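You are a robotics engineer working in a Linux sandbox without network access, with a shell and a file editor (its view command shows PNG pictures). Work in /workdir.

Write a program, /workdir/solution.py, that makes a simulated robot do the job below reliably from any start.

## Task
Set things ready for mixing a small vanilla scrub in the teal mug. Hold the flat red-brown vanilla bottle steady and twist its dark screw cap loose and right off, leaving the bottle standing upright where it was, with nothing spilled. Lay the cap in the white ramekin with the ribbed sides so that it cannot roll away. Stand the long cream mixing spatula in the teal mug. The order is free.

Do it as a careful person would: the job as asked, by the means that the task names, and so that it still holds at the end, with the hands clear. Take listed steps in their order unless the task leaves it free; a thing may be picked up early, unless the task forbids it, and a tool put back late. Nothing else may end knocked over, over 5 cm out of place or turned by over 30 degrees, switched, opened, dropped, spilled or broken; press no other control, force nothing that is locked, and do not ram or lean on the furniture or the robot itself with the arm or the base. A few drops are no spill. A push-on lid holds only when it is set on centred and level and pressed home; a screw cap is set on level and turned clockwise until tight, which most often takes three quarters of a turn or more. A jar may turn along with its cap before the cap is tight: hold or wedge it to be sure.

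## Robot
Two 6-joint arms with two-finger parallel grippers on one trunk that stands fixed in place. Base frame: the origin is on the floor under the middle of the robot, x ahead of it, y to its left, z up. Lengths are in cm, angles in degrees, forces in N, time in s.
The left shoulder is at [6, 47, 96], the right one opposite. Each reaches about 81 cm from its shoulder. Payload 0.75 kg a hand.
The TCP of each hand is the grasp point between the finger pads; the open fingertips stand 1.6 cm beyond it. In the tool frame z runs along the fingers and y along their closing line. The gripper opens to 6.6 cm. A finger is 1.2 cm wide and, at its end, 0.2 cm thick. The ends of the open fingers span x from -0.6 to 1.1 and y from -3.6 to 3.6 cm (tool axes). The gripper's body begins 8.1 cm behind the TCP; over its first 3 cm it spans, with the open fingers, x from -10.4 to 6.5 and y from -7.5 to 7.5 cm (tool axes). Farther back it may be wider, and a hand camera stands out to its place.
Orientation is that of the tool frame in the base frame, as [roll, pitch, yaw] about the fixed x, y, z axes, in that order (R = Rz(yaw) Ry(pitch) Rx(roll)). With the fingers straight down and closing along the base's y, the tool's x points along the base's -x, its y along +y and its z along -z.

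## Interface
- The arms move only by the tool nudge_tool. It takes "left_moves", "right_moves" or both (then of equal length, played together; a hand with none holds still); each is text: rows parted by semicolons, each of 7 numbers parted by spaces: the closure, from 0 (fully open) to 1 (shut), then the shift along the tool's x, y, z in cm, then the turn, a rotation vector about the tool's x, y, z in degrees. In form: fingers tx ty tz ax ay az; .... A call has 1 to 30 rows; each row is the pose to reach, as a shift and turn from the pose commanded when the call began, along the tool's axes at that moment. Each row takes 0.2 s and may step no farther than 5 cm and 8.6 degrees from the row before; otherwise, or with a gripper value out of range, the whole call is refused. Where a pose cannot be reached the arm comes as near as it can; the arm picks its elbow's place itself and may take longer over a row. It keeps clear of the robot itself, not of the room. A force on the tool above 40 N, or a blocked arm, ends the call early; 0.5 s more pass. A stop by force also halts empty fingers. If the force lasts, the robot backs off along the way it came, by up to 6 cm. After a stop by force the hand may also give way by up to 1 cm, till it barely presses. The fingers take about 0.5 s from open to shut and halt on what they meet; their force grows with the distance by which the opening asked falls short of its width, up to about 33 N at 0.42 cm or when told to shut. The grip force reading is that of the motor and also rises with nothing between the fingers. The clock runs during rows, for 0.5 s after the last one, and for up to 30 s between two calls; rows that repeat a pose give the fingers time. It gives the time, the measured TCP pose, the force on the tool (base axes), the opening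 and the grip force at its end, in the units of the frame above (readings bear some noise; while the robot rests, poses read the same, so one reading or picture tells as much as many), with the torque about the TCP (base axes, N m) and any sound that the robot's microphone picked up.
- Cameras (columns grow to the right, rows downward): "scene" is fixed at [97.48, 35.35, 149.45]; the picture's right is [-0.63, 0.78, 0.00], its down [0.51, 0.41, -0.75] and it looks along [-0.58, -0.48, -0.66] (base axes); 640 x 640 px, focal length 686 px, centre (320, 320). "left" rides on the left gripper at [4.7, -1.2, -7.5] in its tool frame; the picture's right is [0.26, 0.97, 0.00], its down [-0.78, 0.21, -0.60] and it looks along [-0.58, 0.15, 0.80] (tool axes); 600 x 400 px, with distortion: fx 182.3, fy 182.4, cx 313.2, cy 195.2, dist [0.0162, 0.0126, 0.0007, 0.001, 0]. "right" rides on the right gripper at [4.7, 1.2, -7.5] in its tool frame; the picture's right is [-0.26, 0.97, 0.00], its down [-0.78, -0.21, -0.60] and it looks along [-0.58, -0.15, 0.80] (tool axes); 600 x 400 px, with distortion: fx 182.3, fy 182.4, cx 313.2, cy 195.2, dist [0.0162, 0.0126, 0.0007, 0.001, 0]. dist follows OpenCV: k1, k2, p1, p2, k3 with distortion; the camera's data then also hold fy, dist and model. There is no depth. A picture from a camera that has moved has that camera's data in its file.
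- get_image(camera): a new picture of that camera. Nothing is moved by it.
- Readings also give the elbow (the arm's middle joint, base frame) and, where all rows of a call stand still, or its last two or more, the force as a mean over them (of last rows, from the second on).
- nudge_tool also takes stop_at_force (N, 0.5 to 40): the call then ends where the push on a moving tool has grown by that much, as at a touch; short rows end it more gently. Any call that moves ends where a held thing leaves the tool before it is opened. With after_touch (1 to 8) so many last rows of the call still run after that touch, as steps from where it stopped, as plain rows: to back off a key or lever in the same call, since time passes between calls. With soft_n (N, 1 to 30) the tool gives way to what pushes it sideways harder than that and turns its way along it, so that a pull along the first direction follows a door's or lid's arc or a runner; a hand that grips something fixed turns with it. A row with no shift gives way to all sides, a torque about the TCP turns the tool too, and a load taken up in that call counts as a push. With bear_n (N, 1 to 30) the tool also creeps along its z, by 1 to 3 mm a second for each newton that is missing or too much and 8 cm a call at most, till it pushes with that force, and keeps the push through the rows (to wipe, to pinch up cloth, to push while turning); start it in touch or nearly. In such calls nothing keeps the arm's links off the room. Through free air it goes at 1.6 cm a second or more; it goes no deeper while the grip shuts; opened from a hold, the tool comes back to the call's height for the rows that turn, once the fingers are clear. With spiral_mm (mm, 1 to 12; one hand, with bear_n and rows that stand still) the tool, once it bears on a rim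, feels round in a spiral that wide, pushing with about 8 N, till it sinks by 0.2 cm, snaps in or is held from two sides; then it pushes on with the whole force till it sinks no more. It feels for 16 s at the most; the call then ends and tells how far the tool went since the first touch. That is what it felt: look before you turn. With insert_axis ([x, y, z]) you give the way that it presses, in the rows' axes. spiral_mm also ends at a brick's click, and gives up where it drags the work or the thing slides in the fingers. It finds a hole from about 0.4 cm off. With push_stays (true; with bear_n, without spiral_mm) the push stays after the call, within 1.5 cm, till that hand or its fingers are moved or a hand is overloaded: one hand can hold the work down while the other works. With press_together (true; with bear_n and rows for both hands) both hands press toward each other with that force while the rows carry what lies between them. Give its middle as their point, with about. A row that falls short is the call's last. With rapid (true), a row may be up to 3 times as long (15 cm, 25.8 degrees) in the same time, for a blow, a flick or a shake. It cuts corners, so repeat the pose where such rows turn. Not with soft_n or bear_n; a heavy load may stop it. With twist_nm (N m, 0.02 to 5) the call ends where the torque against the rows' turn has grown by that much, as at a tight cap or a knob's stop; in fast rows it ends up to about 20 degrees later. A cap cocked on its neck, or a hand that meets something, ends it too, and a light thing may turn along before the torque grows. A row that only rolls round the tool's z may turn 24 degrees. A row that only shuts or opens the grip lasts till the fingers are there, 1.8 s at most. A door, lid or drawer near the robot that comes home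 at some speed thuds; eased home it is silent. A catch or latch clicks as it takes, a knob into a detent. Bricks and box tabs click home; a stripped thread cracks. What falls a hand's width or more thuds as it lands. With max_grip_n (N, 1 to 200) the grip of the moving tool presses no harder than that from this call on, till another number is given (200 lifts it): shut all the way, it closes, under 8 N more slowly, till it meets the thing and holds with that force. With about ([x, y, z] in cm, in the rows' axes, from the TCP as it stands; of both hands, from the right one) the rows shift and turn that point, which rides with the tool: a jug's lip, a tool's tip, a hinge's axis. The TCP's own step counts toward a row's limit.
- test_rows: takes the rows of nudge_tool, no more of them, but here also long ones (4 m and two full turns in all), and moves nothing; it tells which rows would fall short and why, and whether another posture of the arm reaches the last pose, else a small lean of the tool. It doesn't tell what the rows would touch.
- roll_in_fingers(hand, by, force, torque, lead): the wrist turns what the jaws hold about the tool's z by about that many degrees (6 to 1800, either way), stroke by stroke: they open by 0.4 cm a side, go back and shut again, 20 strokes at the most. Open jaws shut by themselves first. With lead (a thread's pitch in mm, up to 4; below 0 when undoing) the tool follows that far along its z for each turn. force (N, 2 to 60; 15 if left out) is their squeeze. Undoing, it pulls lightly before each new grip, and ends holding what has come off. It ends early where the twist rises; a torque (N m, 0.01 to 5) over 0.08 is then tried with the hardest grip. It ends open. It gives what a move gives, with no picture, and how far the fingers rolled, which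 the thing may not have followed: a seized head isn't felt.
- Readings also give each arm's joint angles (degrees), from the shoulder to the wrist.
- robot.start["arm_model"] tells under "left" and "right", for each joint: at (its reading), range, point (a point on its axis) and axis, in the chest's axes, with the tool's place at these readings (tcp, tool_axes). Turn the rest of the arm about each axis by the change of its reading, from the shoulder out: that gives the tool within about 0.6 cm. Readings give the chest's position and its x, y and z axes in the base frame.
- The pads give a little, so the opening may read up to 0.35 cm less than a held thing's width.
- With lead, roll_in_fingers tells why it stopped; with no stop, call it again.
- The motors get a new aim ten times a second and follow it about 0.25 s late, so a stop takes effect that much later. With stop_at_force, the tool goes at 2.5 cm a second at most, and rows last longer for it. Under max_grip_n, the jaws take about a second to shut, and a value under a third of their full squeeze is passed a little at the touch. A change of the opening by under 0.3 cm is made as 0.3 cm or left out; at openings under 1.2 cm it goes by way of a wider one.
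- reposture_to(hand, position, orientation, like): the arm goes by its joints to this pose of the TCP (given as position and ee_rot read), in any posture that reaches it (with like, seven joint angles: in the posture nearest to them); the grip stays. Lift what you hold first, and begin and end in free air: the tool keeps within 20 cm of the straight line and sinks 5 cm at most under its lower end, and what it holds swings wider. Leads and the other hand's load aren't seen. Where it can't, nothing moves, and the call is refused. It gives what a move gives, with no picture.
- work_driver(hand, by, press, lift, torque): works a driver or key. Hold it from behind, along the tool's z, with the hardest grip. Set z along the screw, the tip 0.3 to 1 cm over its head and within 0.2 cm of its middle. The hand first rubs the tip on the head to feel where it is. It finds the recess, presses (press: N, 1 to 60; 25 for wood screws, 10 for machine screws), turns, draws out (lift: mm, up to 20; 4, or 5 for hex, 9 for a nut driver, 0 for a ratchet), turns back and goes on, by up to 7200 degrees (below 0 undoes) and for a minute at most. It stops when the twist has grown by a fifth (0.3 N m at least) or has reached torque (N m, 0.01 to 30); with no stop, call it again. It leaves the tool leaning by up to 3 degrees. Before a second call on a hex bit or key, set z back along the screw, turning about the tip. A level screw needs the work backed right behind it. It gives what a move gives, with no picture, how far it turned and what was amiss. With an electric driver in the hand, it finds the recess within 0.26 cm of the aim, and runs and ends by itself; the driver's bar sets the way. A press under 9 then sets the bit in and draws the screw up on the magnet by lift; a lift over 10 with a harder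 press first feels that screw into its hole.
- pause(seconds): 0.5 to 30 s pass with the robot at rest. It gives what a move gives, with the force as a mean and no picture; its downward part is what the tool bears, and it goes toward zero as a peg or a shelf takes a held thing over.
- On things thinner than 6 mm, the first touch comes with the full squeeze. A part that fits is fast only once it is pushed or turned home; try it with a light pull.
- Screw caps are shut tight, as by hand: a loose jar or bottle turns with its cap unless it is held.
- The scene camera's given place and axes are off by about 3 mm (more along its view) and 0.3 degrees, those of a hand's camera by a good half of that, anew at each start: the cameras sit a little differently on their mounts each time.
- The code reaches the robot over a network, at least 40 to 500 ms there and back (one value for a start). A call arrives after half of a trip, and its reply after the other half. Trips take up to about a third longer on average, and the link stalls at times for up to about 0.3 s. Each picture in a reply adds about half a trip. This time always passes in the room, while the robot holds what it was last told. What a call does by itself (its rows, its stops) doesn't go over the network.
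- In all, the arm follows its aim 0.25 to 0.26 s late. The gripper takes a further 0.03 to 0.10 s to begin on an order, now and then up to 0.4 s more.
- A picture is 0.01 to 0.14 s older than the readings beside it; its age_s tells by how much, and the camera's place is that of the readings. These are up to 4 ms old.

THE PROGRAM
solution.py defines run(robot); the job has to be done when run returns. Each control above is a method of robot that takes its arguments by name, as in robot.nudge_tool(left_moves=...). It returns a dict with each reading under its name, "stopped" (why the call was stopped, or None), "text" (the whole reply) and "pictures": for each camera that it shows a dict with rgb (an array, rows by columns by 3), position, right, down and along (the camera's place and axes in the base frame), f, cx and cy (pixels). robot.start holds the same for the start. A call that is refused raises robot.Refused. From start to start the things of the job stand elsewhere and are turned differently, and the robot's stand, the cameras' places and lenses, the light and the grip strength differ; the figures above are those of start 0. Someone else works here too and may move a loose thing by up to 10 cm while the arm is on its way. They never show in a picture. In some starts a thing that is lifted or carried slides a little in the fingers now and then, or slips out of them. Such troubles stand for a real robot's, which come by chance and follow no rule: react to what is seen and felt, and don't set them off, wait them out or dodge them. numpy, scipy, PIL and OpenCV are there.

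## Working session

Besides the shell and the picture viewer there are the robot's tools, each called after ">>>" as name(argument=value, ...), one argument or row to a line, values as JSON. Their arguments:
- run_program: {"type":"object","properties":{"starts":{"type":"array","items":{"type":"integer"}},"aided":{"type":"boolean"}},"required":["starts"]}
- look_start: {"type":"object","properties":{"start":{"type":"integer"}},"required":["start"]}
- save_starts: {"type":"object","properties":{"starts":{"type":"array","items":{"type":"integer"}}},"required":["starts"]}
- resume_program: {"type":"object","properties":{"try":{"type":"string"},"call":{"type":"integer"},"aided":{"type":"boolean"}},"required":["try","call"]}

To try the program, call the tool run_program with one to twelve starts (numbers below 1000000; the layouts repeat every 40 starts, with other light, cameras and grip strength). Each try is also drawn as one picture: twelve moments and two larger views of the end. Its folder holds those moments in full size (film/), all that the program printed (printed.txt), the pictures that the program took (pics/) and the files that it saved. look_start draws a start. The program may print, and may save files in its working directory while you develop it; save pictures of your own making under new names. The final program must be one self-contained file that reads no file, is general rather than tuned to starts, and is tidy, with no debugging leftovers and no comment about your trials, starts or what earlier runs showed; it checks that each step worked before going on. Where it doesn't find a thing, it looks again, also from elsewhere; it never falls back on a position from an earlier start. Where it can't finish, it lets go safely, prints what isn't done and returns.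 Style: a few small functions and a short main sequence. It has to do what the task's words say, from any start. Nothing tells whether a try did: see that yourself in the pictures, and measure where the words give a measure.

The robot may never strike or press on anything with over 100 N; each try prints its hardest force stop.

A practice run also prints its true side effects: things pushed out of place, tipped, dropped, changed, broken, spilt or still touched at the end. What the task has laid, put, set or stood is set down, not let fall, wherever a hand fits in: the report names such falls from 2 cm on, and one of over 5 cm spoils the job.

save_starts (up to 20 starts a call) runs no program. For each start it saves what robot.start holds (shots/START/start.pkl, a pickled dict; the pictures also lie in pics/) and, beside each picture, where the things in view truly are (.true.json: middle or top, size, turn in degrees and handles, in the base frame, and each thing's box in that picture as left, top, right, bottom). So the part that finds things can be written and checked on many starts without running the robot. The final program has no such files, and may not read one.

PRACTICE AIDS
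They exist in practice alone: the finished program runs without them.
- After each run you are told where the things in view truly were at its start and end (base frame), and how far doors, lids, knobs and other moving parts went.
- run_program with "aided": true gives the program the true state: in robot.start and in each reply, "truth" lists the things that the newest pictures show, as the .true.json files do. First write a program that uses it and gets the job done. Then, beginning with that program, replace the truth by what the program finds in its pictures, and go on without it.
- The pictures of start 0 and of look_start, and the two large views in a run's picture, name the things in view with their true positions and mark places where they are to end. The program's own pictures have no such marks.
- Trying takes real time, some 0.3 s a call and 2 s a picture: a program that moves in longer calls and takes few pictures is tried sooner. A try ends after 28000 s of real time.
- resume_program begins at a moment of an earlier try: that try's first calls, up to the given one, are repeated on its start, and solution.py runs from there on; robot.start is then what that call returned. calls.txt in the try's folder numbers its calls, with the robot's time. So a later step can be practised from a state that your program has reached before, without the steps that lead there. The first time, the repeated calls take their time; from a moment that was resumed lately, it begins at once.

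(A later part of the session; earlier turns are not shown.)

View /workdir/dev/z.png

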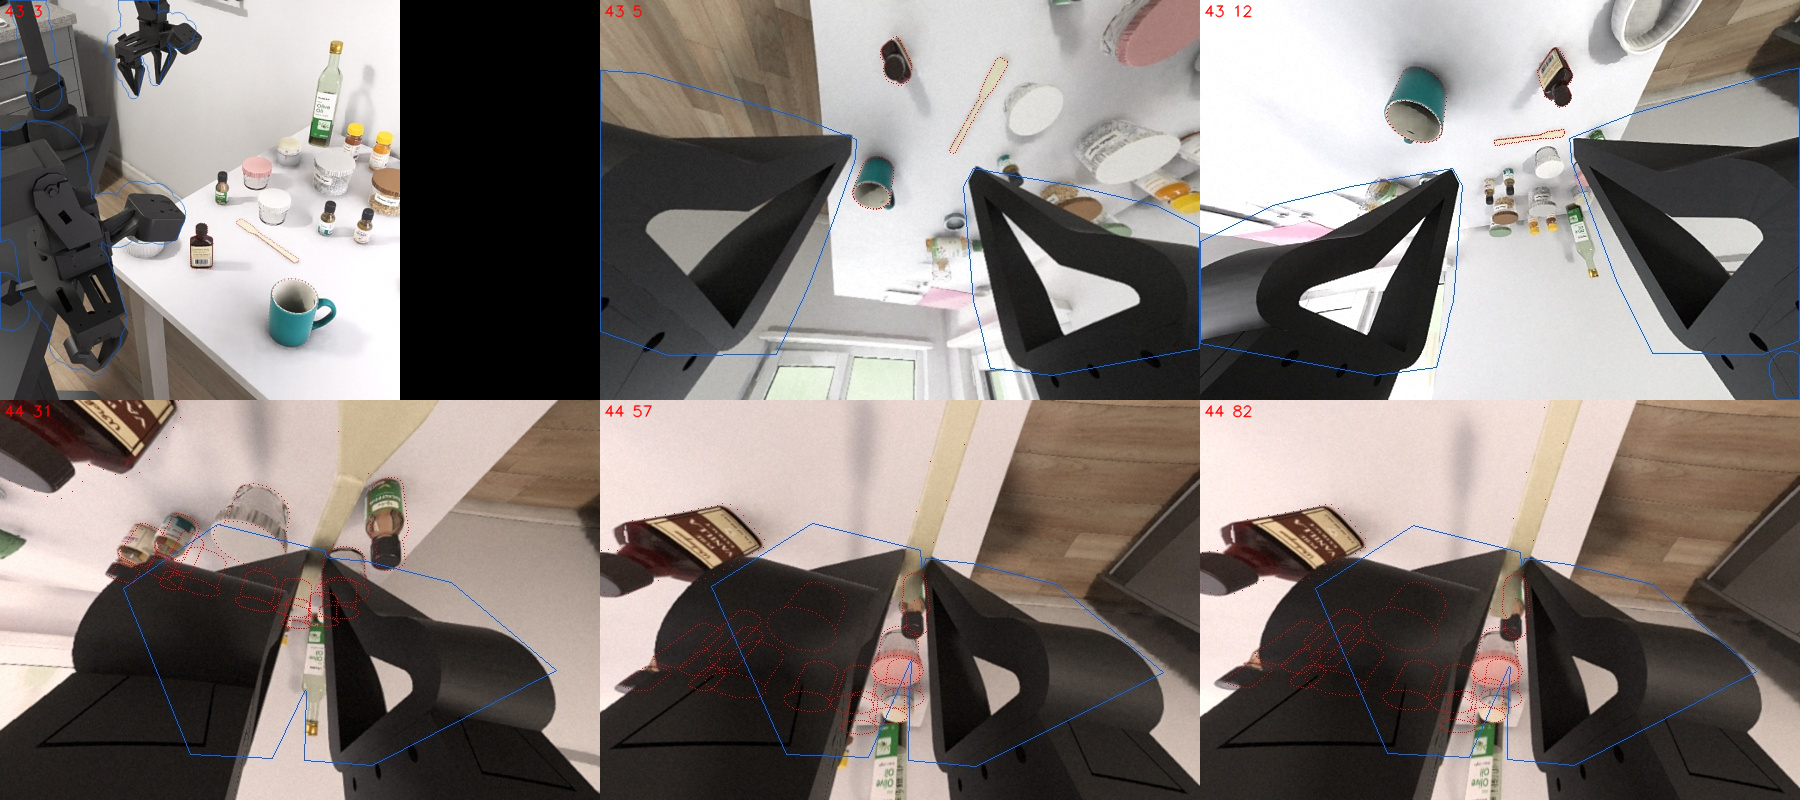

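```bash
cd /workdir; wc -l src/*; cat dev/mk.sh; cat src/a_geometry.py src/b_vision.py
```

```text
  167 src/a_geometry.py
  305 src/b_vision.py
  129 src/c_arm.py
  144 src/d_map.py
  171 src/e_bench.py
  270 src/f_plan.py
  286 src/g_steps.py
 1472 total
#!/bin/bash
# mk.sh [final | extra files...]
cd /workdir
python - "$@" <<'P'
import sys,glob
parts=[open(f).read().rstrip('\n') for f in sorted(glob.glob('src/[a-y]_*.py'))]
if sys.argv[1:]!=['final']: parts+=[open(f'dev/{n}.py').read().strip('\n') for n in sys.argv[1:]+['wrap']]
open('solution.py','w').write('\n\n\n'.join(parts)+'\n')
P
python -m py_compile solution.py && wc -l solution.py
"""Uncap the vanilla bottle, lay the cap in the ramekin, stand the spatula in the mug.

Lengths are in cm and angles in degrees, in the robot's base frame. The scene camera
finds the things; each hand's camera then tells where that hand truly is among them.
"""
import contextlib
import copy
import functools
import itertools
import math
from dataclasses import dataclass, replace

import cv2
import numpy as np
from scipy import ndimage
from scipy.linalg import block_diag
from scipy.spatial.distance import cdist
from scipy.spatial.transform import Rotation

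TABLE = 76.0
UP = np.array([0.0, 0.0, 1.0])
SIDE = {"left": -1, "right": 1}


class Trouble(Exception):
    """A step did not work out."""


class Stopped(Trouble):
    """A move ended early."""


# ---------------------------------------------------------------- poses and kinematics

def spin(vector):
    """Rotation matrix of a rotation vector."""
    return cv2.Rodrigues(np.radians(vector))[0]


def turn_of(matrix):
    """Rotation vector of a rotation matrix."""
    return Rotation.from_matrix(matrix).as_rotvec(degrees=True)


def rz(angle):
    c, s = math.cos(math.radians(angle)), math.sin(math.radians(angle))
    return np.array([[c, -s, 0], [s, c, 0], [0, 0, 1]])


def ry(angle):
    c, s = math.cos(math.radians(angle)), math.sin(math.radians(angle))
    return np.array([[c, 0, s], [0, 1, 0], [-s, 0, c]])


def bearing(vector):
    return np.degrees(np.arctan2(vector[1], vector[0]))


def wrap(angle, period=360):
    return (angle + period / 2) % period - period / 2


def aim(heading, tilt=0, roll=0):
    """Tool axes with the fingers tilted from straight down toward a heading."""
    return rz(heading) @ ry(180 - tilt) @ rz(roll)


@dataclass(frozen=True)
class Pose:
    p: np.ndarray
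    R: np.ndarray

    def __matmul__(self, other):
        return Pose(self.p + self.R @ other.p, self.R @ other.R)

    def inverse(self):
        return Pose(-self.R.T @ self.p, self.R.T)

    def place(self, points):
        return self.p + np.asarray(points) @ self.R.T

    def moved(self, shift, turn=None):
        """Shifted, and turned about its own origin, along the base's axes."""
        return Pose(self.p + shift, self.R if turn is None else spin(turn) @ self.R)

    def offset_to(self, other):
        return np.r_[other.p - self.p, turn_of(other.R @ self.R.T)]

    def back(self, distance):
        """Drawn back along its own z."""
        return self.moved(-distance * self.R[:, 2])

    def toward(self, other, shares):
        """Poses on the straight way to another one."""
        offset = self.offset_to(other)
        return [self.moved(share * offset[:3], share * offset[3:]) for share in shares]


def on_table(x, y, yaw=0, height=0):
    return Pose(np.array([x, y, TABLE + height]), rz(yaw))


UPPER_ARM, FOREARM, HAND, ELBOW_BEND = 30.59, 30.0, 19.97, 11.31
JOINT_LOW = np.array([-170, -100, 20, -172, -102, -172])
JOINT_HIGH = np.array([170, 68, 170, 172, 122, 172])


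def shoulder(side):
    return np.array([6.0, -47.0 * SIDE[side], 96.0])


def forward(side, q):
    """Tool pose and elbow point at six joint angles."""
    s = SIDE[side]
    waist = rz(s * q[0])
    elbow = shoulder(side) + UPPER_ARM * (waist @ ry(q[1] + ELBOW_BEND))[:, 2]
    forearm = waist @ ry(q[1] + q[2])
    R = forearm @ rz(s * q[3]) @ ry(q[4]) @ rz(s * q[5])
    return Pose(elbow + FOREARM * forearm[:, 2] + HAND * R[:, 2], R), elbow


def postures(side, pose):
    """The joint angles within range that reach a tool pose: none, one or two sets."""
    s = SIDE[side]
    wrist = pose.p - HAND * pose.R[:, 2] - shoulder(side)
    cosine = (wrist @ wrist - UPPER_ARM ** 2 - FOREARM ** 2) / (2 * UPPER_ARM * FOREARM)
    if abs(cosine) > 1:
        return []
    bend = np.arccos(cosine)
    lean = np.arctan2(np.hypot(*wrist[:2]), wrist[2]) - np.arctan2(
        FOREARM * np.sin(bend), UPPER_ARM + FOREARM * cosine)
    arm = [s * bearing(wrist), np.degrees(lean) - ELBOW_BEND, np.degrees(bend) + ELBOW_BEND]
    W = (rz(bearing(wrist)) @ ry(arm[1] + arm[2])).T @ pose.R
    pitch = np.degrees(np.arccos(np.clip(W[2, 2], -1, 1)))
    both = [np.array(arm + [s * bearing(k * W[:2, 2]), k * pitch, s * bearing(k * W[2, :2] * [-1, 1])])
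            for k in (1, -1)]
    return [q for q in both if (q > JOINT_LOW).all() and (q < JOINT_HIGH).all()]


FINGER_BALLS = 18


@functools.lru_cache
def hand_balls(opening):
    """The gripper as balls (x, y, z, radius) in the tool frame, the fingers first."""
    finger = [(0, .3, 1, .6), (0, .4, -.3, .9), (0, .7, -1.8, 1.3), (-1, 1, -3.2, 1.2), (1.3, 1, -3.2, 1.2),
              (-1.5, 1, -4.8, 1.2), (1.9, 1, -4.6, 1.2), (-1, 1, -6.5, 1.2), (1, 1, -6.5, 1.2)]
    balls = [(x, s * (y + opening / 2), z, r) for s in (-1, 1) for x, y, z, r in finger]
    balls += [(s * (2.3 - .17 * abs(y)), y, -8.5, 1.3) for s in (-1, 0, 1) for y in np.linspace(-6.4, 6.4, 9)]
    balls += [(5.4, y, -8.3, 1.1) for y in (-1.3, 1.3)]
    balls += [(x, y, z, 1.3) for y in (-1.1, 1.1)
              for x, z in [(-9.4, -11), (-9.9, -12), (-7.6, -12), (-8, -13), (-5, -12.8)]]
    return np.array(balls + [(0, 0, z, 3.2) for z in (-12, -15, -18, -20)])


def arm_balls(side, tool, elbow, opening):
    """Gripper, forearm and upper arm as balls in the base frame."""
    hand, steps, wrist = hand_balls(opening), np.arange(1, 9)[:, None] / 8, tool.back(HAND).p
    centres = [tool.place(hand[:, :3]), wrist + steps * (elbow - wrist), elbow + steps * (shoulder(side) - elbow)]
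    return np.column_stack([np.concatenate(centres), np.append(hand[:, 3], [3.6] * 16)])




def apart(balls, others):
    """The least gap between two arms, whose balls are a little larger than they."""
    return (cdist(balls[:, :3], others[:, :3]) - balls[:, 3:] - others[:, 3]).min() + 1
# ---------------------------------------------------------------- shapes and pictures

def drum(radius, *heights, long=0.0, wide=0.0):
    """Corner points of a cylinder, or of a box with rounded upright edges."""
    a = np.radians(np.arange(7.5, 360, 15))
    rim = np.c_[radius * np.cos(a) + long * np.sign(np.cos(a)), radius * np.sin(a) + wide * np.sign(np.sin(a))]
    return np.concatenate([np.c_[rim, np.full(len(a), z)] for z in heights])


def plate(outline, thickness):
    """Corner points of a flat part, from (x, half width) pairs."""
    return np.array([(x, s * w, z) for x, w in outline for s in (-1, 1) for z in (0, thickness)])


CAP_SEAT, CAP_HEIGHT, CAP_WIDTH = 9.0, 1.5, 2.4


@dataclass(frozen=True)
class Shape:
    """A bulk to keep clear of, and convex parts with mouths that a colour cue sets off in pictures.

    The bulk is a rounded box: half length and half width of its core, radius, height, and if it is hollow.
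    Where the shape truly is, edges back about the usual share of its outline.
    """
    bulk: tuple
    cue: str = ""
    parts: tuple = ()
    mouths: tuple = ()
    usual: float = .9


BODY = np.r_[drum(.8, .05, 6.8, long=1.5, wide=.4), drum(.95, 7.9)]
SPATULA = (plate([(-8.68, .5), (-8.45, .71), (2.9, .43)], .35),
           plate([(2.9, .5), (4.6, 1.03), (8.3, 1.03), (8.73, .7)], .2))
SHAPES = {
    "capped": Shape((1.2, 0, 1.25, 10.5, False), "dark", (BODY, drum(.95, 7.9, 9), drum(1.17, 9.05, 10.42))),
    "bottle": Shape((1.2, 0, 1.25, 10.2, False), "dark", (BODY, drum(.95, 7.9, 10.2))),
    "cap": Shape((0, 0, 1.2, 1.5, False), "dark", (drum(1.17, .05, 1.42),)),
    "mug": Shape((0, 0, 3.9, 9.5, True), "teal", (np.r_[drum(3.83, .55, 9.6), drum(3.45, .05)],),
                 (drum(3.75, 9.5),), .55),
    "handle": Shape((1.4, 0, .7, 8.7, False), "teal", (plate([(-1.8, .5), (1.9, .5)], 8.6),)),
    "ramekin": Shape((0, 0, 4.45, 4.6, True), "light", (), (drum(4.07, 4.5),)),
    "spatula": Shape((7.8, 0, 1, .5, False), "cream", SPATULA),
    "end": Shape((), "cream", (plate([(-8.68, .5), (-8.45, .71), (-4, .6)], .35),)),
    "jar": Shape((0, 0, 3.7, 5.9, False), "either", (drum(3.1, .1, 4.5),), (drum(3.65, 5.8),)),
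    "vial": Shape((0, 0, 1.6, 8.3, False), "dark", (drum(1.5, .1, 5.2), drum(1.05, 6.5, 8.25))),
    "table": Shape((200, 200, 0, 40, False)),
    "stand": Shape((30, 60, 0, 7.3, False)),
}
FINGER = np.array([(x, y, z) for x, z, thick in [(-.6, 1.7, .3), (.7, 1.7, .3), (3.2, -3.7, 2.3), (3.2, -6, 2.3),
                                                 (-2.7, -6, 2.3), (-2.7, -4, 2.3)] for y in (0, thick)])


def colour_cues(rgb, white):
    """Pictures in which a step of 1 is a clear edge of the thing that the cue stands for."""
    r, g, b = np.moveaxis(cv2.GaussianBlur(rgb, (0, 0), .7) / white, 2, 0)
    light = (r + g + b) / 3
    return {"dark": -np.minimum(g, .9) / .12,
            "teal": np.maximum(g - r, .01) / .04,
            "light": np.log(np.maximum(light, .3)) / .05,
            "either": np.log(np.maximum(g, .1)) / .02,
            "cream": np.clip((g - b - 1.5 * np.maximum(r - g, 0)) / light.clip(.6), 0, .2) / .025}


class View:
    """A picture, the pose of its camera and the pixels that the robot hides."""

    def __init__(self, name, picture):
        self.name = name
        axes = np.array([picture[k] for k in ("right", "down", "along")]).T
        self.camera = Pose(np.array(picture["position"], float), Rotation.from_matrix(axes).as_matrix())
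        self.focal = np.array([picture["f"], picture.get("fy", picture["f"])])
        self.centre = np.array([picture["cx"], picture["cy"]]) - .5
        self.lens = picture.get("dist", np.zeros(5))
        self.rgb = np.asarray(picture["rgb"], np.float32)
        self.hidden = np.zeros(self.rgb.shape[:2], np.uint8)
        self.white = self.table_colour()
        self.cues = colour_cues(self.rgb, self.white)
        self.edge_cache = {}

    def project(self, points, camera=None):
        camera = camera or self.camera
        local = (points - camera.p) @ camera.R
        x, y = np.moveaxis(np.clip(local[..., :2] / np.maximum(local[..., 2:], .05), -3, 3), -1, 0)
        k1, k2, p1, p2, _ = self.lens
        rr = x * x + y * y
        gain = 1 + k1 * rr + k2 * rr * rr
        bent = [x * gain + 2 * p1 * x * y + p2 * (rr + 2 * x * x), y * gain + p1 * (rr + 2 * y * y) + 2 * p2 * x * y]
        return np.stack(bent, -1) * self.focal + self.centre

    def pick(self, image, pixels, outside=0):
        """Values of an image at the nearest pixels."""
        u, v = np.moveaxis(np.rint(pixels).astype(int), -1, 0)
        height, width = image.shape[:2]
        inside = (u >= 0) & (u < width) & (v >= 0) & (v < height)
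        return np.where(inside, image[v.clip(0, height - 1), u.clip(0, width - 1)], outside)

    def table_colour(self):
        x, y = np.mgrid[25:80:1., -45:45:1.]
        pixels = self.project(np.stack([x, y, np.full_like(x, TABLE)], -1).reshape(-1, 3))
        colours = np.stack([self.pick(self.rgb[..., k], pixels, -1) for k in range(3)], -1)
        colours = colours[colours[:, 0] >= 0]
        if len(colours) < 50:
            colours = self.rgb[::8, ::8].reshape(-1, 3)
        return np.median(colours[colours.sum(1) >= np.percentile(colours.sum(1), 70)], 0).clip(40)

    def hull(self, points):
        return cv2.convexHull(self.project(points).astype(np.float32))

    def hide_balls(self, balls):
        depth = (balls[:, :3] - self.camera.p) @ self.camera.R[:, 2]
        for centre, size, z in zip(self.project(balls[:, :3]), balls[:, 3] + .6, depth):
            if z > size:
                cv2.circle(self.hidden, tuple(map(int, centre)), int(self.focal[0] * size / z), 1, -1)

    def without(self, things):
        """The same view with some things hidden."""
        view = copy.copy(self)
        view.hidden, view.edge_cache = np.zeros_like(self.hidden), {}
        for thing in things:
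            corners = np.concatenate([*SHAPES[thing.shape].parts, *SHAPES[thing.shape].mouths])
            points = thing.pose.place(np.r_[corners, corners * [1, 1, 0]])
            if ((points - self.camera.p) @ self.camera.R[:, 2]).min() > 1:
                cv2.fillConvexPoly(view.hidden, self.hull(points).astype(np.int32), 1)
        view.hidden = cv2.dilate(view.hidden, np.ones((9, 9))) | self.hidden
        return view

    def hide_fingers(self, tool, opening):
        for s in (-1, 1):
            corners = tool.place((FINGER + [0, opening / 2, 0]) * [1, s, 1])
            steps = np.linspace(0, 1, 5)[:, None, None]
            points = np.concatenate([c + steps * (corners - c) for c in corners]).reshape(-1, 3)
            points = points[(points - self.camera.p) @ self.camera.R[:, 2] > 1]
            cv2.fillConvexPoly(self.hidden, self.hull(points).astype(np.int32), 1)

    def edges(self, cue, reach):
        """For eight outward directions: how clear an edge of a cue lies within reach of each pixel."""
        if (cue, reach) not in self.edge_cache:
            gx, gy = (cv2.Sobel(self.cues[cue], cv2.CV_32F, *d, scale=1 / 8) for d in ((1, 0), (0, 1)))
            disc = cv2.getStructuringElement(cv2.MORPH_ELLIPSE, (2 * reach + 1,) * 2)
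            maps = []
            for a in np.radians(np.arange(0, 360, 45)):
                along, across = -gx * np.cos(a) - gy * np.sin(a), gx * np.sin(a) - gy * np.cos(a)
                along = abs(along) if cue == "either" else along
                clear = np.clip(along - .7 * abs(across), 0, 1) * (self.hidden == 0)
                maps.append(cv2.blur(cv2.dilate(clear.astype(np.float32), disc), (reach, reach)))
            self.edge_cache[cue, reach] = maps
        return self.edge_cache[cue, reach]


@dataclass(eq=False)
class Thing:
    shape: str
    pose: Pose


def outline(view, thing, count=70):
    """Points along a thing's outline in a view (in the thing's frame) and their outward normals."""
    shape, loops = SHAPES[thing.shape], []
    for corners in (*shape.parts, *shape.mouths):
        pixels = view.project(thing.pose.place(corners)).astype(np.float32)
        ring = cv2.convexHull(pixels, returnPoints=False)[:, 0]
        loops.append((corners[np.r_[ring, ring[0]]], pixels[np.r_[ring, ring[0]]]))
    spacing = sum(cv2.arcLength(pixels, False) for _, pixels in loops) / count + 1e-6
    points, normals = [], []
    for n, (corners, pixels) in enumerate(loops):
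        steps = np.diff(pixels, axis=0)
        run = np.r_[0, np.cumsum(np.linalg.norm(steps, axis=1) + 1e-6)]
        at = np.arange(spacing / 2, run[-1], spacing)
        side = np.searchsorted(run, at) - 1
        spots = np.stack([np.interp(at, run, corners[:, k]) for k in range(3)], 1)
        outward = steps[side][:, ::-1] * [1, -1] / np.diff(run)[side, None]
        if n < len(shape.parts):
            free = [all(cv2.pointPolygonTest(other, tuple(beyond), False) < 0 for _, other in loops)
                    for beyond in view.project(thing.pose.place(spots)) + 1.5 * outward]
            spots, outward = spots[free], outward[free]
        points.append(spots)
        normals.append(outward if n < len(shape.parts) else -outward)
    return np.concatenate(points), np.concatenate(normals)


def edge_score(view, thing, pixels, normals, reach):
    """How well edges back an outline, for each of many placings of it in the picture."""
    maps = view.edges(SHAPES[thing.shape].cue, reach)
    bins = np.rint(bearing(normals.T) / 45).astype(int) % 8
    return sum(view.pick(maps[b], pixels[..., bins == b, :]).sum(-1) for b in range(8)) / max(len(bins), 1)


def edge_offsets(view, thing, pixels, normals, reach):
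    """Distance along each normal to the best edge, and how clear that edge is (0 to 1)."""
    steps = np.arange(-reach - 2, reach + 3)
    line = (pixels[:, None] + steps[:, None] * normals[:, None]).astype(np.float32)
    values = cv2.remap(view.cues[SHAPES[thing.shape].cue], line, None, cv2.INTER_LINEAR, None, cv2.BORDER_REPLICATE)
    fall = (values[:, :-2] - values[:, 2:]) / 2
    peak = (fall[:, 1:-1] >= fall[:, :-2]) & (fall[:, 1:-1] >= fall[:, 2:])
    merit = peak * fall[:, 1:-1].clip(0, 1.5) * np.exp(-.5 * (steps[2:-2] / reach) ** 2)
    best, rows = merit.argmax(1), np.arange(len(pixels))
    before, top, after = (fall[rows, best + k] for k in range(3))
    offset = best - reach + np.clip(.5 * (after - before) / (2 * top - before - after + 1e-6), -.5, .5)
    return offset, np.clip(1.5 * top - .25, 0, 1) * (merit.max(1) > 0)


def outline_in_sight(view, thing):
    """The points, normals and pixels of the part of an outline that the robot does not hide."""
    points, normals = outline(view, thing)
    pixels = view.project(thing.pose.place(points))
    seen = (view.pick(view.hidden, pixels + 3 * normals, 1) + view.pick(view.hidden, pixels - 2 * normals, 1)) == 0
    return points[seen], normals[seen], pixels[seen]


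def backing(view, thing):
    """The share of a thing's outline that is in sight, and how well edges back that (about 1 if it is there)."""
    points, normals, pixels = outline_in_sight(view, thing)
    if len(points) < 5:
        return 0.0, 0.0
    offset, clear = edge_offsets(view, thing, pixels, normals, 3)
    backed = np.mean(clear * np.exp(-.5 * (offset / 1.3) ** 2))
    return len(points) / len(outline(view, thing)[0]), backed / SHAPES[thing.shape].usual


def align(view, things, slacks, tool=None, sway=np.zeros((6, 0)), guess=(), reaches=(8, 6, 4, 3, 2, 2)):
    """Shift things, and the tool that bears the camera, till outlines and edges agree.

    A slack is how far a thing may be off (x, y, z, and the turns about them); the columns of sway
    are the ways in which the tool may be off. Gives how much of each way it is, and the doubt left.
    """
    start = [tool or view.camera] + [thing.pose for thing in things]
    mount, ways = start[0].inverse() @ view.camera, sway.shape[1]
    spread = block_diag(sway, *map(np.diag, slacks))
    state = np.r_[guess, np.zeros(spread.shape[1] - len(guess))]
    for reach in (*reaches, None):
        poses = [pose.moved(x[:3], x[3:]) for pose, x in zip(start, (spread @ state).reshape(-1, 6))]
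        view.camera = poses[0] @ mount
        for thing, pose in zip(things, poses[1:]):
            thing.pose = pose
        if reach is None:
            return state[:ways], np.linalg.inv(firmness)[:ways, :ways]
        firmness, pull = np.eye(len(state)), -state
        for n, thing in enumerate(things, 1):
            points, normals, pixels = outline_in_sight(view, thing)
            if not len(points):
                continue
            offset, clear = edge_offsets(view, thing, pixels, normals, reach)
            rates = np.zeros((len(points), len(spread)))
            for k, step in enumerate(np.eye(6) * .01):
                moved = view.project(thing.pose.moved(step[:3], step[3:]).place(points))
                rates[:, 6 * n + k] = ((moved - pixels) * normals).sum(1) * 100
                if ways:
                    moved = view.project(thing.pose.place(points), poses[0].moved(step[:3], step[3:]) @ mount)
                    rates[:, k] = ((moved - pixels) * normals).sum(1) * 100
            rates = rates @ spread
            weight = clear / (1 + (2.5 * offset / reach) ** 2) / 1.5 ** 2
            firmness += rates.T @ (weight[:, None] * rates)
            pull = pull + rates.T @ (weight * offset)
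        state = state + np.linalg.solve(firmness, pull)


def register(view, things, tool, sway):
    """A first guess for align: of many ways in which the tool may be off, the one that edges back best."""
    guesses = np.random.default_rng(0).normal(size=(4000, sway.shape[1])) * np.linspace(0, 2, 4000)[:, None] ** .3
    offsets = guesses @ sway.T
    turns, scores = Rotation.from_rotvec(offsets[:, 3:], degrees=True).as_matrix(), -.012 * (guesses ** 2).sum(1)
    for thing in things:
        points, normals = outline(view, thing, 30)
        as_seen = (thing.pose.place(points) - tool.p - offsets[:, None, :3]) @ turns + tool.p
        scores += edge_score(view, thing, view.project(as_seen), normals, 5)
    return guesses[scores.argmax()]


STANDING = np.array([2, 2, 0, 0, 0, 20])
YAWS = {"capped": range(0, 180, 30), "bottle": range(0, 180, 30), "spatula": range(0, 360, 6)}


def search(view, shape, centres, tries=6):
    """The likeliest poses of a shape that stands on the table round some places."""
    block = np.mgrid[-7:8:1., -7:8:1., 0:1].reshape(3, -1).T
    guesses = []
    for (x, y), yaw in itertools.product(centres, YAWS.get(shape, [0])):
        thing = Thing(shape, on_table(x, y, yaw))
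        reach = int(np.clip(.6 * view.focal[0] / np.linalg.norm(thing.pose.p - view.camera.p), 3, 8)) // 2 * 2 + 1
        points, normals = outline(view, thing, 40)
        scores = edge_score(view, thing, view.project(thing.pose.place(points) + block[:, None]), normals, reach)
        guesses.append((scores.max(), Thing(shape, thing.pose.moved(block[scores.argmax()]))))
    found = []
    for _, thing in sorted(guesses, key=lambda guess: -guess[0]):
        alike = sum(np.linalg.norm(thing.pose.p - other.pose.p) < 3 for other in found)
        if len(found) < tries and alike < (3 if shape in YAWS else 1):
            align(view, [thing], [STANDING])
            found.append(thing)
    return found


def support(views, thing):
    """How well all views together back a thing: about 1 if it is there and in sight."""
    seen, backed = np.array([backing(view, thing) for view in views]).T
    return seen @ backed / max(seen.sum(), .6)


def locate(views, shape, centres):
    """The thing of a shape that the views back best, or None if they back none well."""
    thing = max((thing for view in views for thing in search(view, shape, centres)), key=lambda t: support(views, t))
    return thing if support(views, thing) > .6 else None


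WORK_AREA = list(itertools.product(range(28, 80, 15), range(-45, 46, 15)))
```

```bash
cd /workdir; cat src/c_arm.py src/d_map.py
```

```text
# ---------------------------------------------------------------- the arms

WIDEST = 6.6
LAG_RISING = np.array([-.1, .6, 0, -.1, -.15, -.2])
LAG_FALLING = np.array([.1, 2.1, .5, .1, .2, .2])
FIRST_DOUBT = np.array([1, 1, 1, 2.5, 2.5, 2.5, .5, .5, .3, .5, .5, .5])
FRESH_DOUBT = np.array([.03, .03, .03, .1, .1, .1, .12, .12, .12, .35, .35, .35])


class Arm:
    """One arm: its readings, its last command and how far it truly is from its readings.

    That error is six joint offsets and a shift and turn of the tool. Friction keeps each joint
    behind its command by a lag that depends on the way it last moved.
    """

    def __init__(self, robot, side):
        self.robot, self.side = robot, side
        self.error, self.doubt = np.zeros(12), np.diag(FIRST_DOUBT ** 2)
        self.closure, self.load, self.grasp, self.partner = 0.0, None, None, None
        self.read(robot.start)
        self.command = self.q - (LAG_RISING + LAG_FALLING) / 2
        self.mount = forward(side, self.q)[0].inverse() @ View(side, robot.start["pictures"][side]).camera

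    def read(self, reply):
        self.q = np.delete(reply[self.side + "_joint angles"], 2)
        self.opening = reply[self.side + "_grip_width"]
        if self.load:
            self.load.pose = self.tool() @ self.grasp.pose.inverse()

    def heed(self, command, reply):
        self.read(reply)
        self.partner.read(reply)
        self.command = self.q - (LAG_RISING + LAG_FALLING) / 2 if reply["stopped"] else command
        if reply["stopped"]:
            raise Stopped(f"the {self.side} arm was stopped: {reply['stopped']}")

    def tool(self, q=None):
        """The tool's true pose, as far as it is known."""
        pose = forward(self.side, (self.q if q is None else q) + self.error[:6])[0]
        return pose.moved(self.error[6:9], self.error[9:])

    def balls(self, path=None, opening=None):
        """The arm as balls, in its posture or in each of a path's."""
        path = np.atleast_2d(self.q if path is None else path)
        return np.concatenate([arm_balls(self.side, self.tool(q), forward(self.side, q)[1], opening or self.opening)
                               for q in path])

    def postures(self, pose, like=None):
        """Readings at which the tool is truly at a pose, the nearest first."""
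        found = [q - self.error[:6] for q in postures(self.side, pose.moved(-self.error[6:9], -self.error[9:]))]
        like = self.q if like is None else like
        return sorted(found, key=lambda q: abs(q - like).sum())

    def trace(self, poses, q):
        """Postures that pass smoothly through poses, starting next to q; None if there are none."""
        path = []
        for pose in poses:
            near = self.postures(pose, q)
            if not near or abs(near[0] - q).max() > 35:
                return None
            q = near[0]
            path.append(q)
        return path

    def calibrate(self, view, things, slacks):
        """Learn the arm's error from where its camera sees things."""
        tool = self.tool()
        rates = [tool.offset_to(self.tool(self.q + step)) * 100 for step in np.eye(6) * .01]
        root = np.linalg.cholesky(self.doubt + np.diag(FRESH_DOUBT ** 2))
        sway = np.c_[np.transpose(rates), np.eye(6)] @ root
        change, doubt = align(view, things, slacks, tool, sway, register(view, things, tool, sway))
        self.error, self.doubt = self.error + root @ change, root @ doubt @ root.T

    def send(self, poses):
        origin = forward(self.side, self.command)[0].inverse()
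        rows = [(self.closure, *step.p, *turn_of(step.R)) for step in (origin @ pose for pose in poses)]
        text = ";".join(" ".join(f"{value:.3f}" for value in row) for row in rows)
        return self.robot.nudge_tool(**{self.side + "_moves": text})

    def follow(self, path):
        """Pass through postures, one a row, with commands that lead by the joints' lag."""
        for first in range(0, len(path), 29):
            lag, last, commands = self.q - self.command, self.q, []
            for q in path[first:first + 29]:
                lag = np.clip(lag - 8 * (q - last), np.minimum(lag, LAG_RISING), np.maximum(lag, LAG_FALLING))
                commands.append(q - lag)
                last = q
            self.heed(commands[-1], self.send([forward(self.side, q)[0] for q in commands + commands[-1:]]))

    def glide(self, goal, pace=1.5):
        """Move the tool along a straight line, by about pace cm a row."""
        offset = self.tool().offset_to(goal)
        count = int(max(np.linalg.norm(offset[:3]), np.linalg.norm(offset[3:]) / 2.5) / pace) + 1
        path = self.trace(self.tool().toward(goal, np.arange(1, count + 1) / count), self.q)
        if path is None:
            raise Trouble(f"the {self.side} arm cannot reach where it should go")
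        self.follow(path)

    def settle(self, goal, pace=1.5, within=.15):
        """Glide to a pose in free air and take up what the joints fall short."""
        for _ in range(4):
            offset = self.tool().offset_to(goal)
            if np.linalg.norm(offset[:3]) < within and np.linalg.norm(offset[3:]) < 6 * within:
                return
            self.glide(goal, pace)

    def swing(self, goal):
        """Go to a posture on a straight line of the joints, in shorter strides where one is refused."""
        lag = np.where(goal > self.q, LAG_RISING, LAG_FALLING)
        stops = [q for q in np.linspace(self.q, goal, 21)[1:-1] if abs(q[4]) > 15] + [goal]
        most = len(stops)
        while stops:
            count = np.clip(sum(abs(q - self.q).max() < 65 for q in stops), 1, most)
            command = stops[count - 1] - lag
            pose = forward(self.side, command)[0]
            try:
                self.heed(command, self.robot.reposture_to(
                    hand=self.side, position=pose.p.tolist(), like=np.insert(command, 2, 0).tolist(),
                    orientation=Rotation.from_matrix(pose.R).as_euler("xyz", degrees=True).tolist()))
                stops = stops[count:]
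            except self.robot.Refused:
                if count == 1:
                    raise
                most = count // 2

    def grip(self, opening):
        self.closure = float(np.clip(1 - opening / WIDEST, 0, 1))
        self.heed(self.command, self.send([forward(self.side, self.command)[0]]))
# ---------------------------------------------------------------- the table and what else stands on it

GRID = np.moveaxis(np.mgrid[20:80:1., -55:50:1., TABLE:TABLE + 1][..., 0], 0, -1)


def gaps(things, points, filled=False, leeway=0):
    """Distance from each of some points to the nearest bulk of some things, plus each thing's leeway."""
    long, wide, radius, height, hollow = np.array([SHAPES[thing.shape].bulk for thing in things]).T[..., None]
    places, axes = np.array([thing.pose.p for thing in things]), np.array([thing.pose.R for thing in things])
    x, y, z = np.moveaxis((np.reshape(points, (-1, 3)) - places[:, None]) @ axes, -1, 0)
    across = np.hypot(np.maximum(abs(x) - long, 0), np.maximum(abs(y) - wide, 0)) - radius
    across = across if filled else np.where(hollow, abs(across + .2) - .2, across)
    above = abs(z - height / 2) - height / 2
    distance = np.hypot(np.maximum(across, 0), np.maximum(above, 0)) + np.minimum(np.maximum(across, above), 0)
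    return (distance + np.reshape(leeway, (-1, 1))).min(0).reshape(np.shape(points)[:-1])


def bulk_balls(shape, pose):
    """A thing's bulk as balls."""
    long, _, radius, height, _ = SHAPES[shape].bulk
    rise = max(height / 2 - radius, 0)
    xs, zs = (np.linspace(-half, half, int(half + 1.5)) for half in (long, rise))
    centres = pose.place([(x, 0, z + height / 2) for x in xs for z in zs])
    return np.c_[centres, np.full(len(centres), radius)]


def table_votes(views, things):
    """For each cell of the grid, how many cameras see it on the smooth, pale surface round the things."""
    near = GRID[gaps(things, GRID) < 6]
    bare = {}
    for view in views:
        colour = cv2.GaussianBlur(view.rgb, (0, 0), 1.2) / view.white
        light = colour.mean(2).clip(.05)
        plain = (light > .45) & (np.ptp(colour, axis=2) < .12 * light) & (np.hypot(*np.gradient(np.log(light))) < .015)
        patches, _ = ndimage.label(ndimage.binary_opening(plain & (view.hidden == 0), iterations=3))
        sizes = np.bincount(view.pick(patches, view.project(near)))[1:]
        table = np.isin(patches, 1 + np.flatnonzero(sizes > .08 * len(near)))
        bare[view.name] = bare.get(view.name, False) | (view.pick(table, view.project(GRID)) > 0)
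    return sum(bare.values())


def depth_inside(cells):
    """For each cell of the grid, how far it lies inside the convex hull of some cells."""
    hull = np.zeros(cells.shape, np.uint8)
    cv2.fillConvexPoly(hull, cv2.convexHull(np.argwhere(cells)[:, ::-1]), 1)
    return ndimage.distance_transform_edt(hull)


def likeness(views, shape, cells):
    """For some cells of the grid, how well all views back a round shape that stands there."""
    backed, seen = np.zeros((2, *cells.shape))
    for view, (i, j) in itertools.product(views, np.unique(np.argwhere(cells) // 5 * 5, axis=0)):
        block = np.s_[i:i + 5, j:j + 5]
        thing = Thing(shape, on_table(*GRID[i + 2, j + 2, :2]))
        if view.pick(view.rgb[..., 0], view.project(thing.pose.p + 3 * UP), -1) >= 0:
            points, normals = outline(view, thing, 40)
            pixels = view.project(points + GRID[block][..., None, :])
            backed[block] += edge_score(view, thing, pixels, normals, 3)
            seen[block] += (view.pick(view.hidden, pixels, 1) == 0).mean(-1)
    return cells * backed / (seen + .5)


def find_clutter(views, things, cells):
    """The small bottles and jars that stand about."""
    found = []
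    for shape, least in (("vial", .45), ("jar", .72)):
        scores = likeness([view.without(things + found) for view in views], shape, cells)
        for i, j in sorted(np.argwhere(scores > least), key=lambda cell: -scores[tuple(cell)]):
            if gaps(things + found, GRID[i, j], True) > SHAPES[shape].bulk[2]:
                block = np.s_[max(i - 1, 0):i + 2, max(j - 1, 0):j + 2]
                found.append(Thing(shape, on_table(*np.average(GRID[block], (0, 1), np.exp(12 * scores[block]))[:2])))
    return found


def handle_of(mug, views):
    """The mug's handle: on the side where the views show teal beside the mug."""
    bow = np.array([(5.5, 0, 2.6), (6.9, 0, 4), (7.2, 0, 5.5), (6.9, 0, 7), (5.5, 0, 8)])
    yaws = np.arange(0, 360, 5)
    bows, scores = mug.pose.p + np.array([bow @ rz(yaw).T for yaw in yaws]), 0
    for view in views:
        teal = (view.cues["teal"].clip(0, 1.5) - .6) * (view.without([mug]).hidden == 0)
        scores = scores + view.pick(teal, view.project(bows)).sum(1)
    turn = rz(yaws[scores.argmax()])
    return Thing("handle", Pose(mug.pose.p + 5.7 * turn[:, 0], turn))


# ---------------------------------------------------------------- things in the fingers and in their vessels

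def cream_cover(view, parts, poses):
    """For each pose of some parts: how many pixels of their shadow are cream, less those that clearly are not."""
    cream = cv2.dilate((view.cues["cream"] / 2 - .6).clip(0, 1), np.ones((4, 4)))
    smooth = cv2.GaussianBlur(view.rgb, (0, 0), 1)
    unclear = ((smooth / view.white).max(2) < .3) | (smooth.min(2) > 245)
    worth, scores = (cream - (1 - cream) * np.where(unclear, .1, .7)).astype(np.float32), []
    for pose in poses:
        shadow = np.zeros_like(view.hidden)
        for points in (pose.place(part) for part in parts):
            if ((points - view.camera.p) @ view.camera.R[:, 2]).min() > 1:
                cv2.fillConvexPoly(shadow, np.rint(view.hull(points)).astype(np.int32), 1)
        scores.append(worth[shadow > 0].sum())
    return np.array(scores)


def hanging(views, spatula, tool):
    """The new pose of the held spatula, if it has swung about the fingertips or slid through them."""
    pinch = spatula.pose.inverse().place(tool.back(-1.4).p)[0] * np.eye(3)[0]
    changes = np.array([(0, 0), *itertools.product(range(-90, 91, 6), (-2, -1, 0, 1, 2, 3, 4.5))])
    poses = [spatula.pose @ Pose(pinch + ry(swing) @ ([slide, 0, 0] - pinch), ry(swing)) for swing, slide in changes]
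    scores = sum(cream_cover(view, SPATULA, poses) for view in views)
    scores[[tool.inverse().place(pose.place([8.7, 0, 0]))[2] < -8 for pose in poses]] = 0
    best = (scores - abs(changes) @ [4, 40]).argmax()
    note('hanging', changes[best], *[np.array([cream_cover(view, SPATULA, [poses[k]])[0] for view in views]).round() for k in (0, best)])
    return poses[best] if scores[best] > max(1.06 * scores[0], 0) + 200 else None


def spatula_in(views, mug):
    """The spatula, if some view shows its handle standing out of the mug."""
    views, found = [view.without([mug]) for view in views], []
    for heading, lean in itertools.product(range(0, 360, 8), (15, 22, 30, 38)):
        axes = rz(heading) @ ry(90 + lean)
        end = Thing("end", Pose(mug.pose.p + rz(heading) @ [3.4, 0, 9.6] - (8.5 / axes[2, 0] + 8.7) * axes[:, 0], axes))
        for view in views:
            points, normals = outline(view, end, 30)
            pixels = view.project(end.pose.place(points))
            if len(pixels) and np.ptp(pixels, axis=0).max() > 25:
                found.append((edge_score(view, end, pixels, normals, 3), end.pose))
    score, pose = max(found, key=lambda option: option[0], default=(0, None))
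    note('spatula_in', score)
    return Thing("spatula", pose) if score > .65 else None


def cap_in(views, ramekin):
    """The cap, if some view shows a patch of its size in the ramekin that is darker and redder than all round it."""
    for view in views:
        inside = np.zeros_like(view.hidden)
        cv2.fillConvexPoly(inside, view.hull(ramekin.pose.place(drum(3.7, 4.4))).astype(np.int32), 1)
        scale = view.focal[0] / np.linalg.norm(ramekin.pose.p - view.camera.p)
        small, large = (cv2.getStructuringElement(cv2.MORPH_ELLIPSE, (int(size * scale) + 1,) * 2) for size in (1, 3.6))
        red, green, _ = np.moveaxis(np.log(cv2.blur(view.rgb, (3, 3)) / view.white + .04), 2, 0)
        likeness = cv2.morphologyEx(green, cv2.MORPH_BLACKHAT, large) + 5 * (red - green)
        note('cap_in', view.name, cv2.erode(likeness * (inside > view.hidden), small).max())
        if cv2.erode(likeness * (inside > view.hidden), small).max() > 1.1:
            return Thing("cap", ramekin.pose.moved(.8 * UP))
    return None
```

```bash
cd /workdir; cat src/e_bench.py
```

```text
# ---------------------------------------------------------------- what is known of the work place

TABLE_TOP = Thing("table", on_table(0, 0, 0, -40))
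STAND = Thing("stand", on_table(-12, 0))
REST = np.array([32.0, -8, 98, 0, 90, 0])
VESSELS = {"spatula": "mug", "cap": "ramekin"}
SETTLED = np.array([.1, .1, 0, 0, 0, 1])


class Bench:
    """The two arms, the things of the job and all that is in their way."""

    def __init__(self, robot):
        self.robot = robot
        self.arms = {side: Arm(robot, side) for side in SIDE}
        self.arms["left"].partner, self.arms["right"].partner = self.arms["right"], self.arms["left"]
        self.shapes = {"mug": "mug", "bottle": "capped", "ramekin": "ramekin", "spatula": "spatula"}
        self.things, self.stowed, self.clutter, self.tried = {}, {}, [], set()
        self.handle = self.depth = self.home = None
        self.unscrewed = 0

    def free_arms(self):
        return [arm for arm in self.arms.values() if not arm.load]

    def carrying(self, thing):
        return next((arm for arm in self.arms.values() if arm.load is thing), None)

    def standing(self):
        """The things of the job that are on the table."""
        return [thing for name, thing in self.things.items() if name not in self.stowed and not self.carrying(thing)]

    def obstacles(self):
        things = (*self.standing(), *self.stowed.values(), *self.clutter, self.handle, STAND, TABLE_TOP)
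        return [thing for thing in things if thing]

    def round_about(self, thing):
        return [other for other in self.obstacles() if other not in (thing, TABLE_TOP)]

    def picture(self, camera):
        view = View(camera, self.robot.get_image(camera=camera)["pictures"][camera])
        for arm in self.arms.values():
            if arm.side == camera:
                view.camera = arm.tool() @ forward(arm.side, arm.q)[0].inverse() @ view.camera
                view.hide_fingers(arm.tool(), arm.opening)
            else:
                view.hide_balls(arm.balls())
        return view

    def uncovered(self, view, thing):
        """A view with all that may stand in front of a thing, or be taken for it, hidden."""
        others = [*self.things.values(), *self.clutter]
        far = np.linalg.norm(thing.pose.p - view.camera.p)
        return view.without([other for other in others if other is not thing and (
            thing.shape == "spatula" or np.linalg.norm(other.pose.p - view.camera.p) < far)])

    def look(self, arm, target=None):
        """Find the hand among the things by its camera; a target has to be seen where it is thought to be."""
        view, things = self.picture(arm.side), self.standing()
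        before = arm.error, arm.doubt, [thing.pose for thing in things]
        slacks = [SETTLED * (3 if thing is target else 1) for thing in things]
        arm.calibrate(view.without(self.stowed.values()), things, slacks)
        view.camera = arm.tool() @ arm.mount
        if target:
            seen, backed = backing(self.uncovered(view, target), target)
            note('look', arm.side, target.shape, '%.2f %.2f' % (seen, backed), arm.error, target.pose.p)
            if seen > .15 and backed < .33:
                arm.error, arm.doubt, poses = before
                for thing, pose in zip(things, poses):
                    thing.pose = pose
                raise Trouble(f"the {target.shape} is no longer where it was")
        return view

    def check(self):
        """Make sure by the scene camera that no standing thing has been moved."""
        view = self.picture("scene")
        for thing in self.standing():
            clear, twin = self.uncovered(view, thing), replace(thing)
            align(clear, [twin], [STANDING])
            seen, backed = backing(clear, twin)
            note('check', thing.shape, '%.2f %.2f' % (seen, backed), twin.pose.p - thing.pose.p)
            if seen > .4 and (backed < .5 or np.linalg.norm(twin.pose.p - thing.pose.p) > 1.2):
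                raise Trouble(f"the {thing.shape} is no longer where it was")

    def find(self, views):
        """Look for the things whose place is not known: in their vessels first, then on the table."""
        for name, shape in self.shapes.items():
            if name not in self.things and not self.find_stowed(views, name):
                known = list(self.things.values())
                if thing := locate([view.without(known) for view in views], shape, WORK_AREA):
                    self.things[name] = thing

    def find_stowed(self, views, name):
        vessel = self.things.get(VESSELS.get(name))
        thing = name in self.tried and vessel and (spatula_in if name == "spatula" else cap_in)(views, vessel)
        if thing:
            self.things[name] = self.stowed[name] = thing
        return thing

    def survey(self, spread):
        """Find the things, the clutter and the table's edge with the scene camera and the free hands' cameras."""
        self.rest()
        self.things, self.stowed = {name: t for name, t in self.things.items() if self.carrying(t)}, {}
        views = [self.picture("scene")]
        self.find(views)
        middle = np.mean([thing.pose.p for thing in self.standing()] or [on_table(50, 0).p], 0)
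        for arm in self.free_arms():
            for shift in np.array([(-4, 0, 0), (4, 9, 0), (4, -9, 0)]):
                self.travel(arm, vantage(arm, middle + spread * shift))
                views.append(self.look(arm))
            self.travel(arm, REST)
        self.find(views)
        if missing := [name for name in self.shapes if name not in self.things]:
            raise Trouble(f"cannot find the {' or the '.join(missing)}")
        self.handle, things = handle_of(self.things["mug"], views), self.standing()
        if len(self.free_arms()) == 2:
            votes = table_votes(views, things)
            self.depth = depth_inside(votes >= 2)
            self.clutter = find_clutter(views, things + [self.handle], depth_inside(votes >= 1) > 2)

    def rooms(self, arm, path, opening=None, load=None, leeway=(), gone=None):
        """The least gap round an arm in each posture of a path.

        A load is (shape, pose in the tool). It and the fingers have a leeway toward some things.
        A thing that is gone does not count.
        """
        balls = arm.balls(path, opening).reshape(len(path), -1, 4)
        hand, body = balls[:, :FINGER_BALLS], balls[:, FINGER_BALLS:]
        if load:
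            hand = np.concatenate([hand, [bulk_balls(load[0], arm.tool(q) @ load[1]) for q in path]], 1)
        things, partner = [thing for thing in self.obstacles() if thing is not gone], arm.partner.balls()
        leeway = [dict(leeway).get(thing, 0) for thing in things]
        return np.min([(gaps(things, body[..., :3]) - body[..., 3]).min(1),
                       (gaps(things, hand[..., :3], leeway=leeway) - hand[..., 3]).min(1),
                       [apart(own, partner) for own in balls]], 0)

    def travel(self, arm, goal):
        """Swing an arm to a posture by the clearest of some ways."""
        load = arm.load and (arm.load.shape, arm.grasp.pose.inverse())
        least = min(*self.rooms(arm, [arm.q], load=load), 0) - .3
        rises = itertools.product([np.array([0, rise, 0, 0, 0, 0]) for rise in (0, 10, 20, 35)], repeat=2)
        ways = [[arm.q - first, goal - second, goal] for first, second in rises]
        best = np.inf, None
        for way in ways + [[first, REST, second, goal] for first, second, _ in ways]:
            legs = [(a, b) for a, b in zip([arm.q] + way, way) if abs(b - a).max() > .5]
            path = [q for a, b in legs for q in np.linspace(a, b, int(abs(b - a) @ [.4, .4, .3, .1, .15, .1]) + 2)]
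            cost = .1 * len(path) + len(legs)
            if path and cost < best[0]:
                room = self.rooms(arm, path, load=load)
                cost += 10 * np.exp(-room).sum() if room.min() > least else np.inf
            if cost < best[0]:
                best = cost, legs
        if best[1] is None:
            raise Trouble(f"the {arm.side} arm has no clear way")
        for _, q in best[1]:
            arm.swing(q)

    def rest(self):
        for arm in self.arms.values():
            if abs(arm.q - REST).max() > 3:
                self.travel(arm, REST)


def vantage(arm, point):
    """A posture high over the table in which the hand points at a place."""
    away = (point - shoulder(arm.side)) * [1, 1, 0]
    for short in range(4, 60, 2):
        where = point - short * away / np.linalg.norm(away) + 30 * UP
        found = arm.postures(Pose(where, aim(bearing(away), np.degrees(np.arctan2(short, 30)))), REST)
        if found and found[0][2] > 40:
            return found[0]
    raise Trouble("no posture to look from")
```

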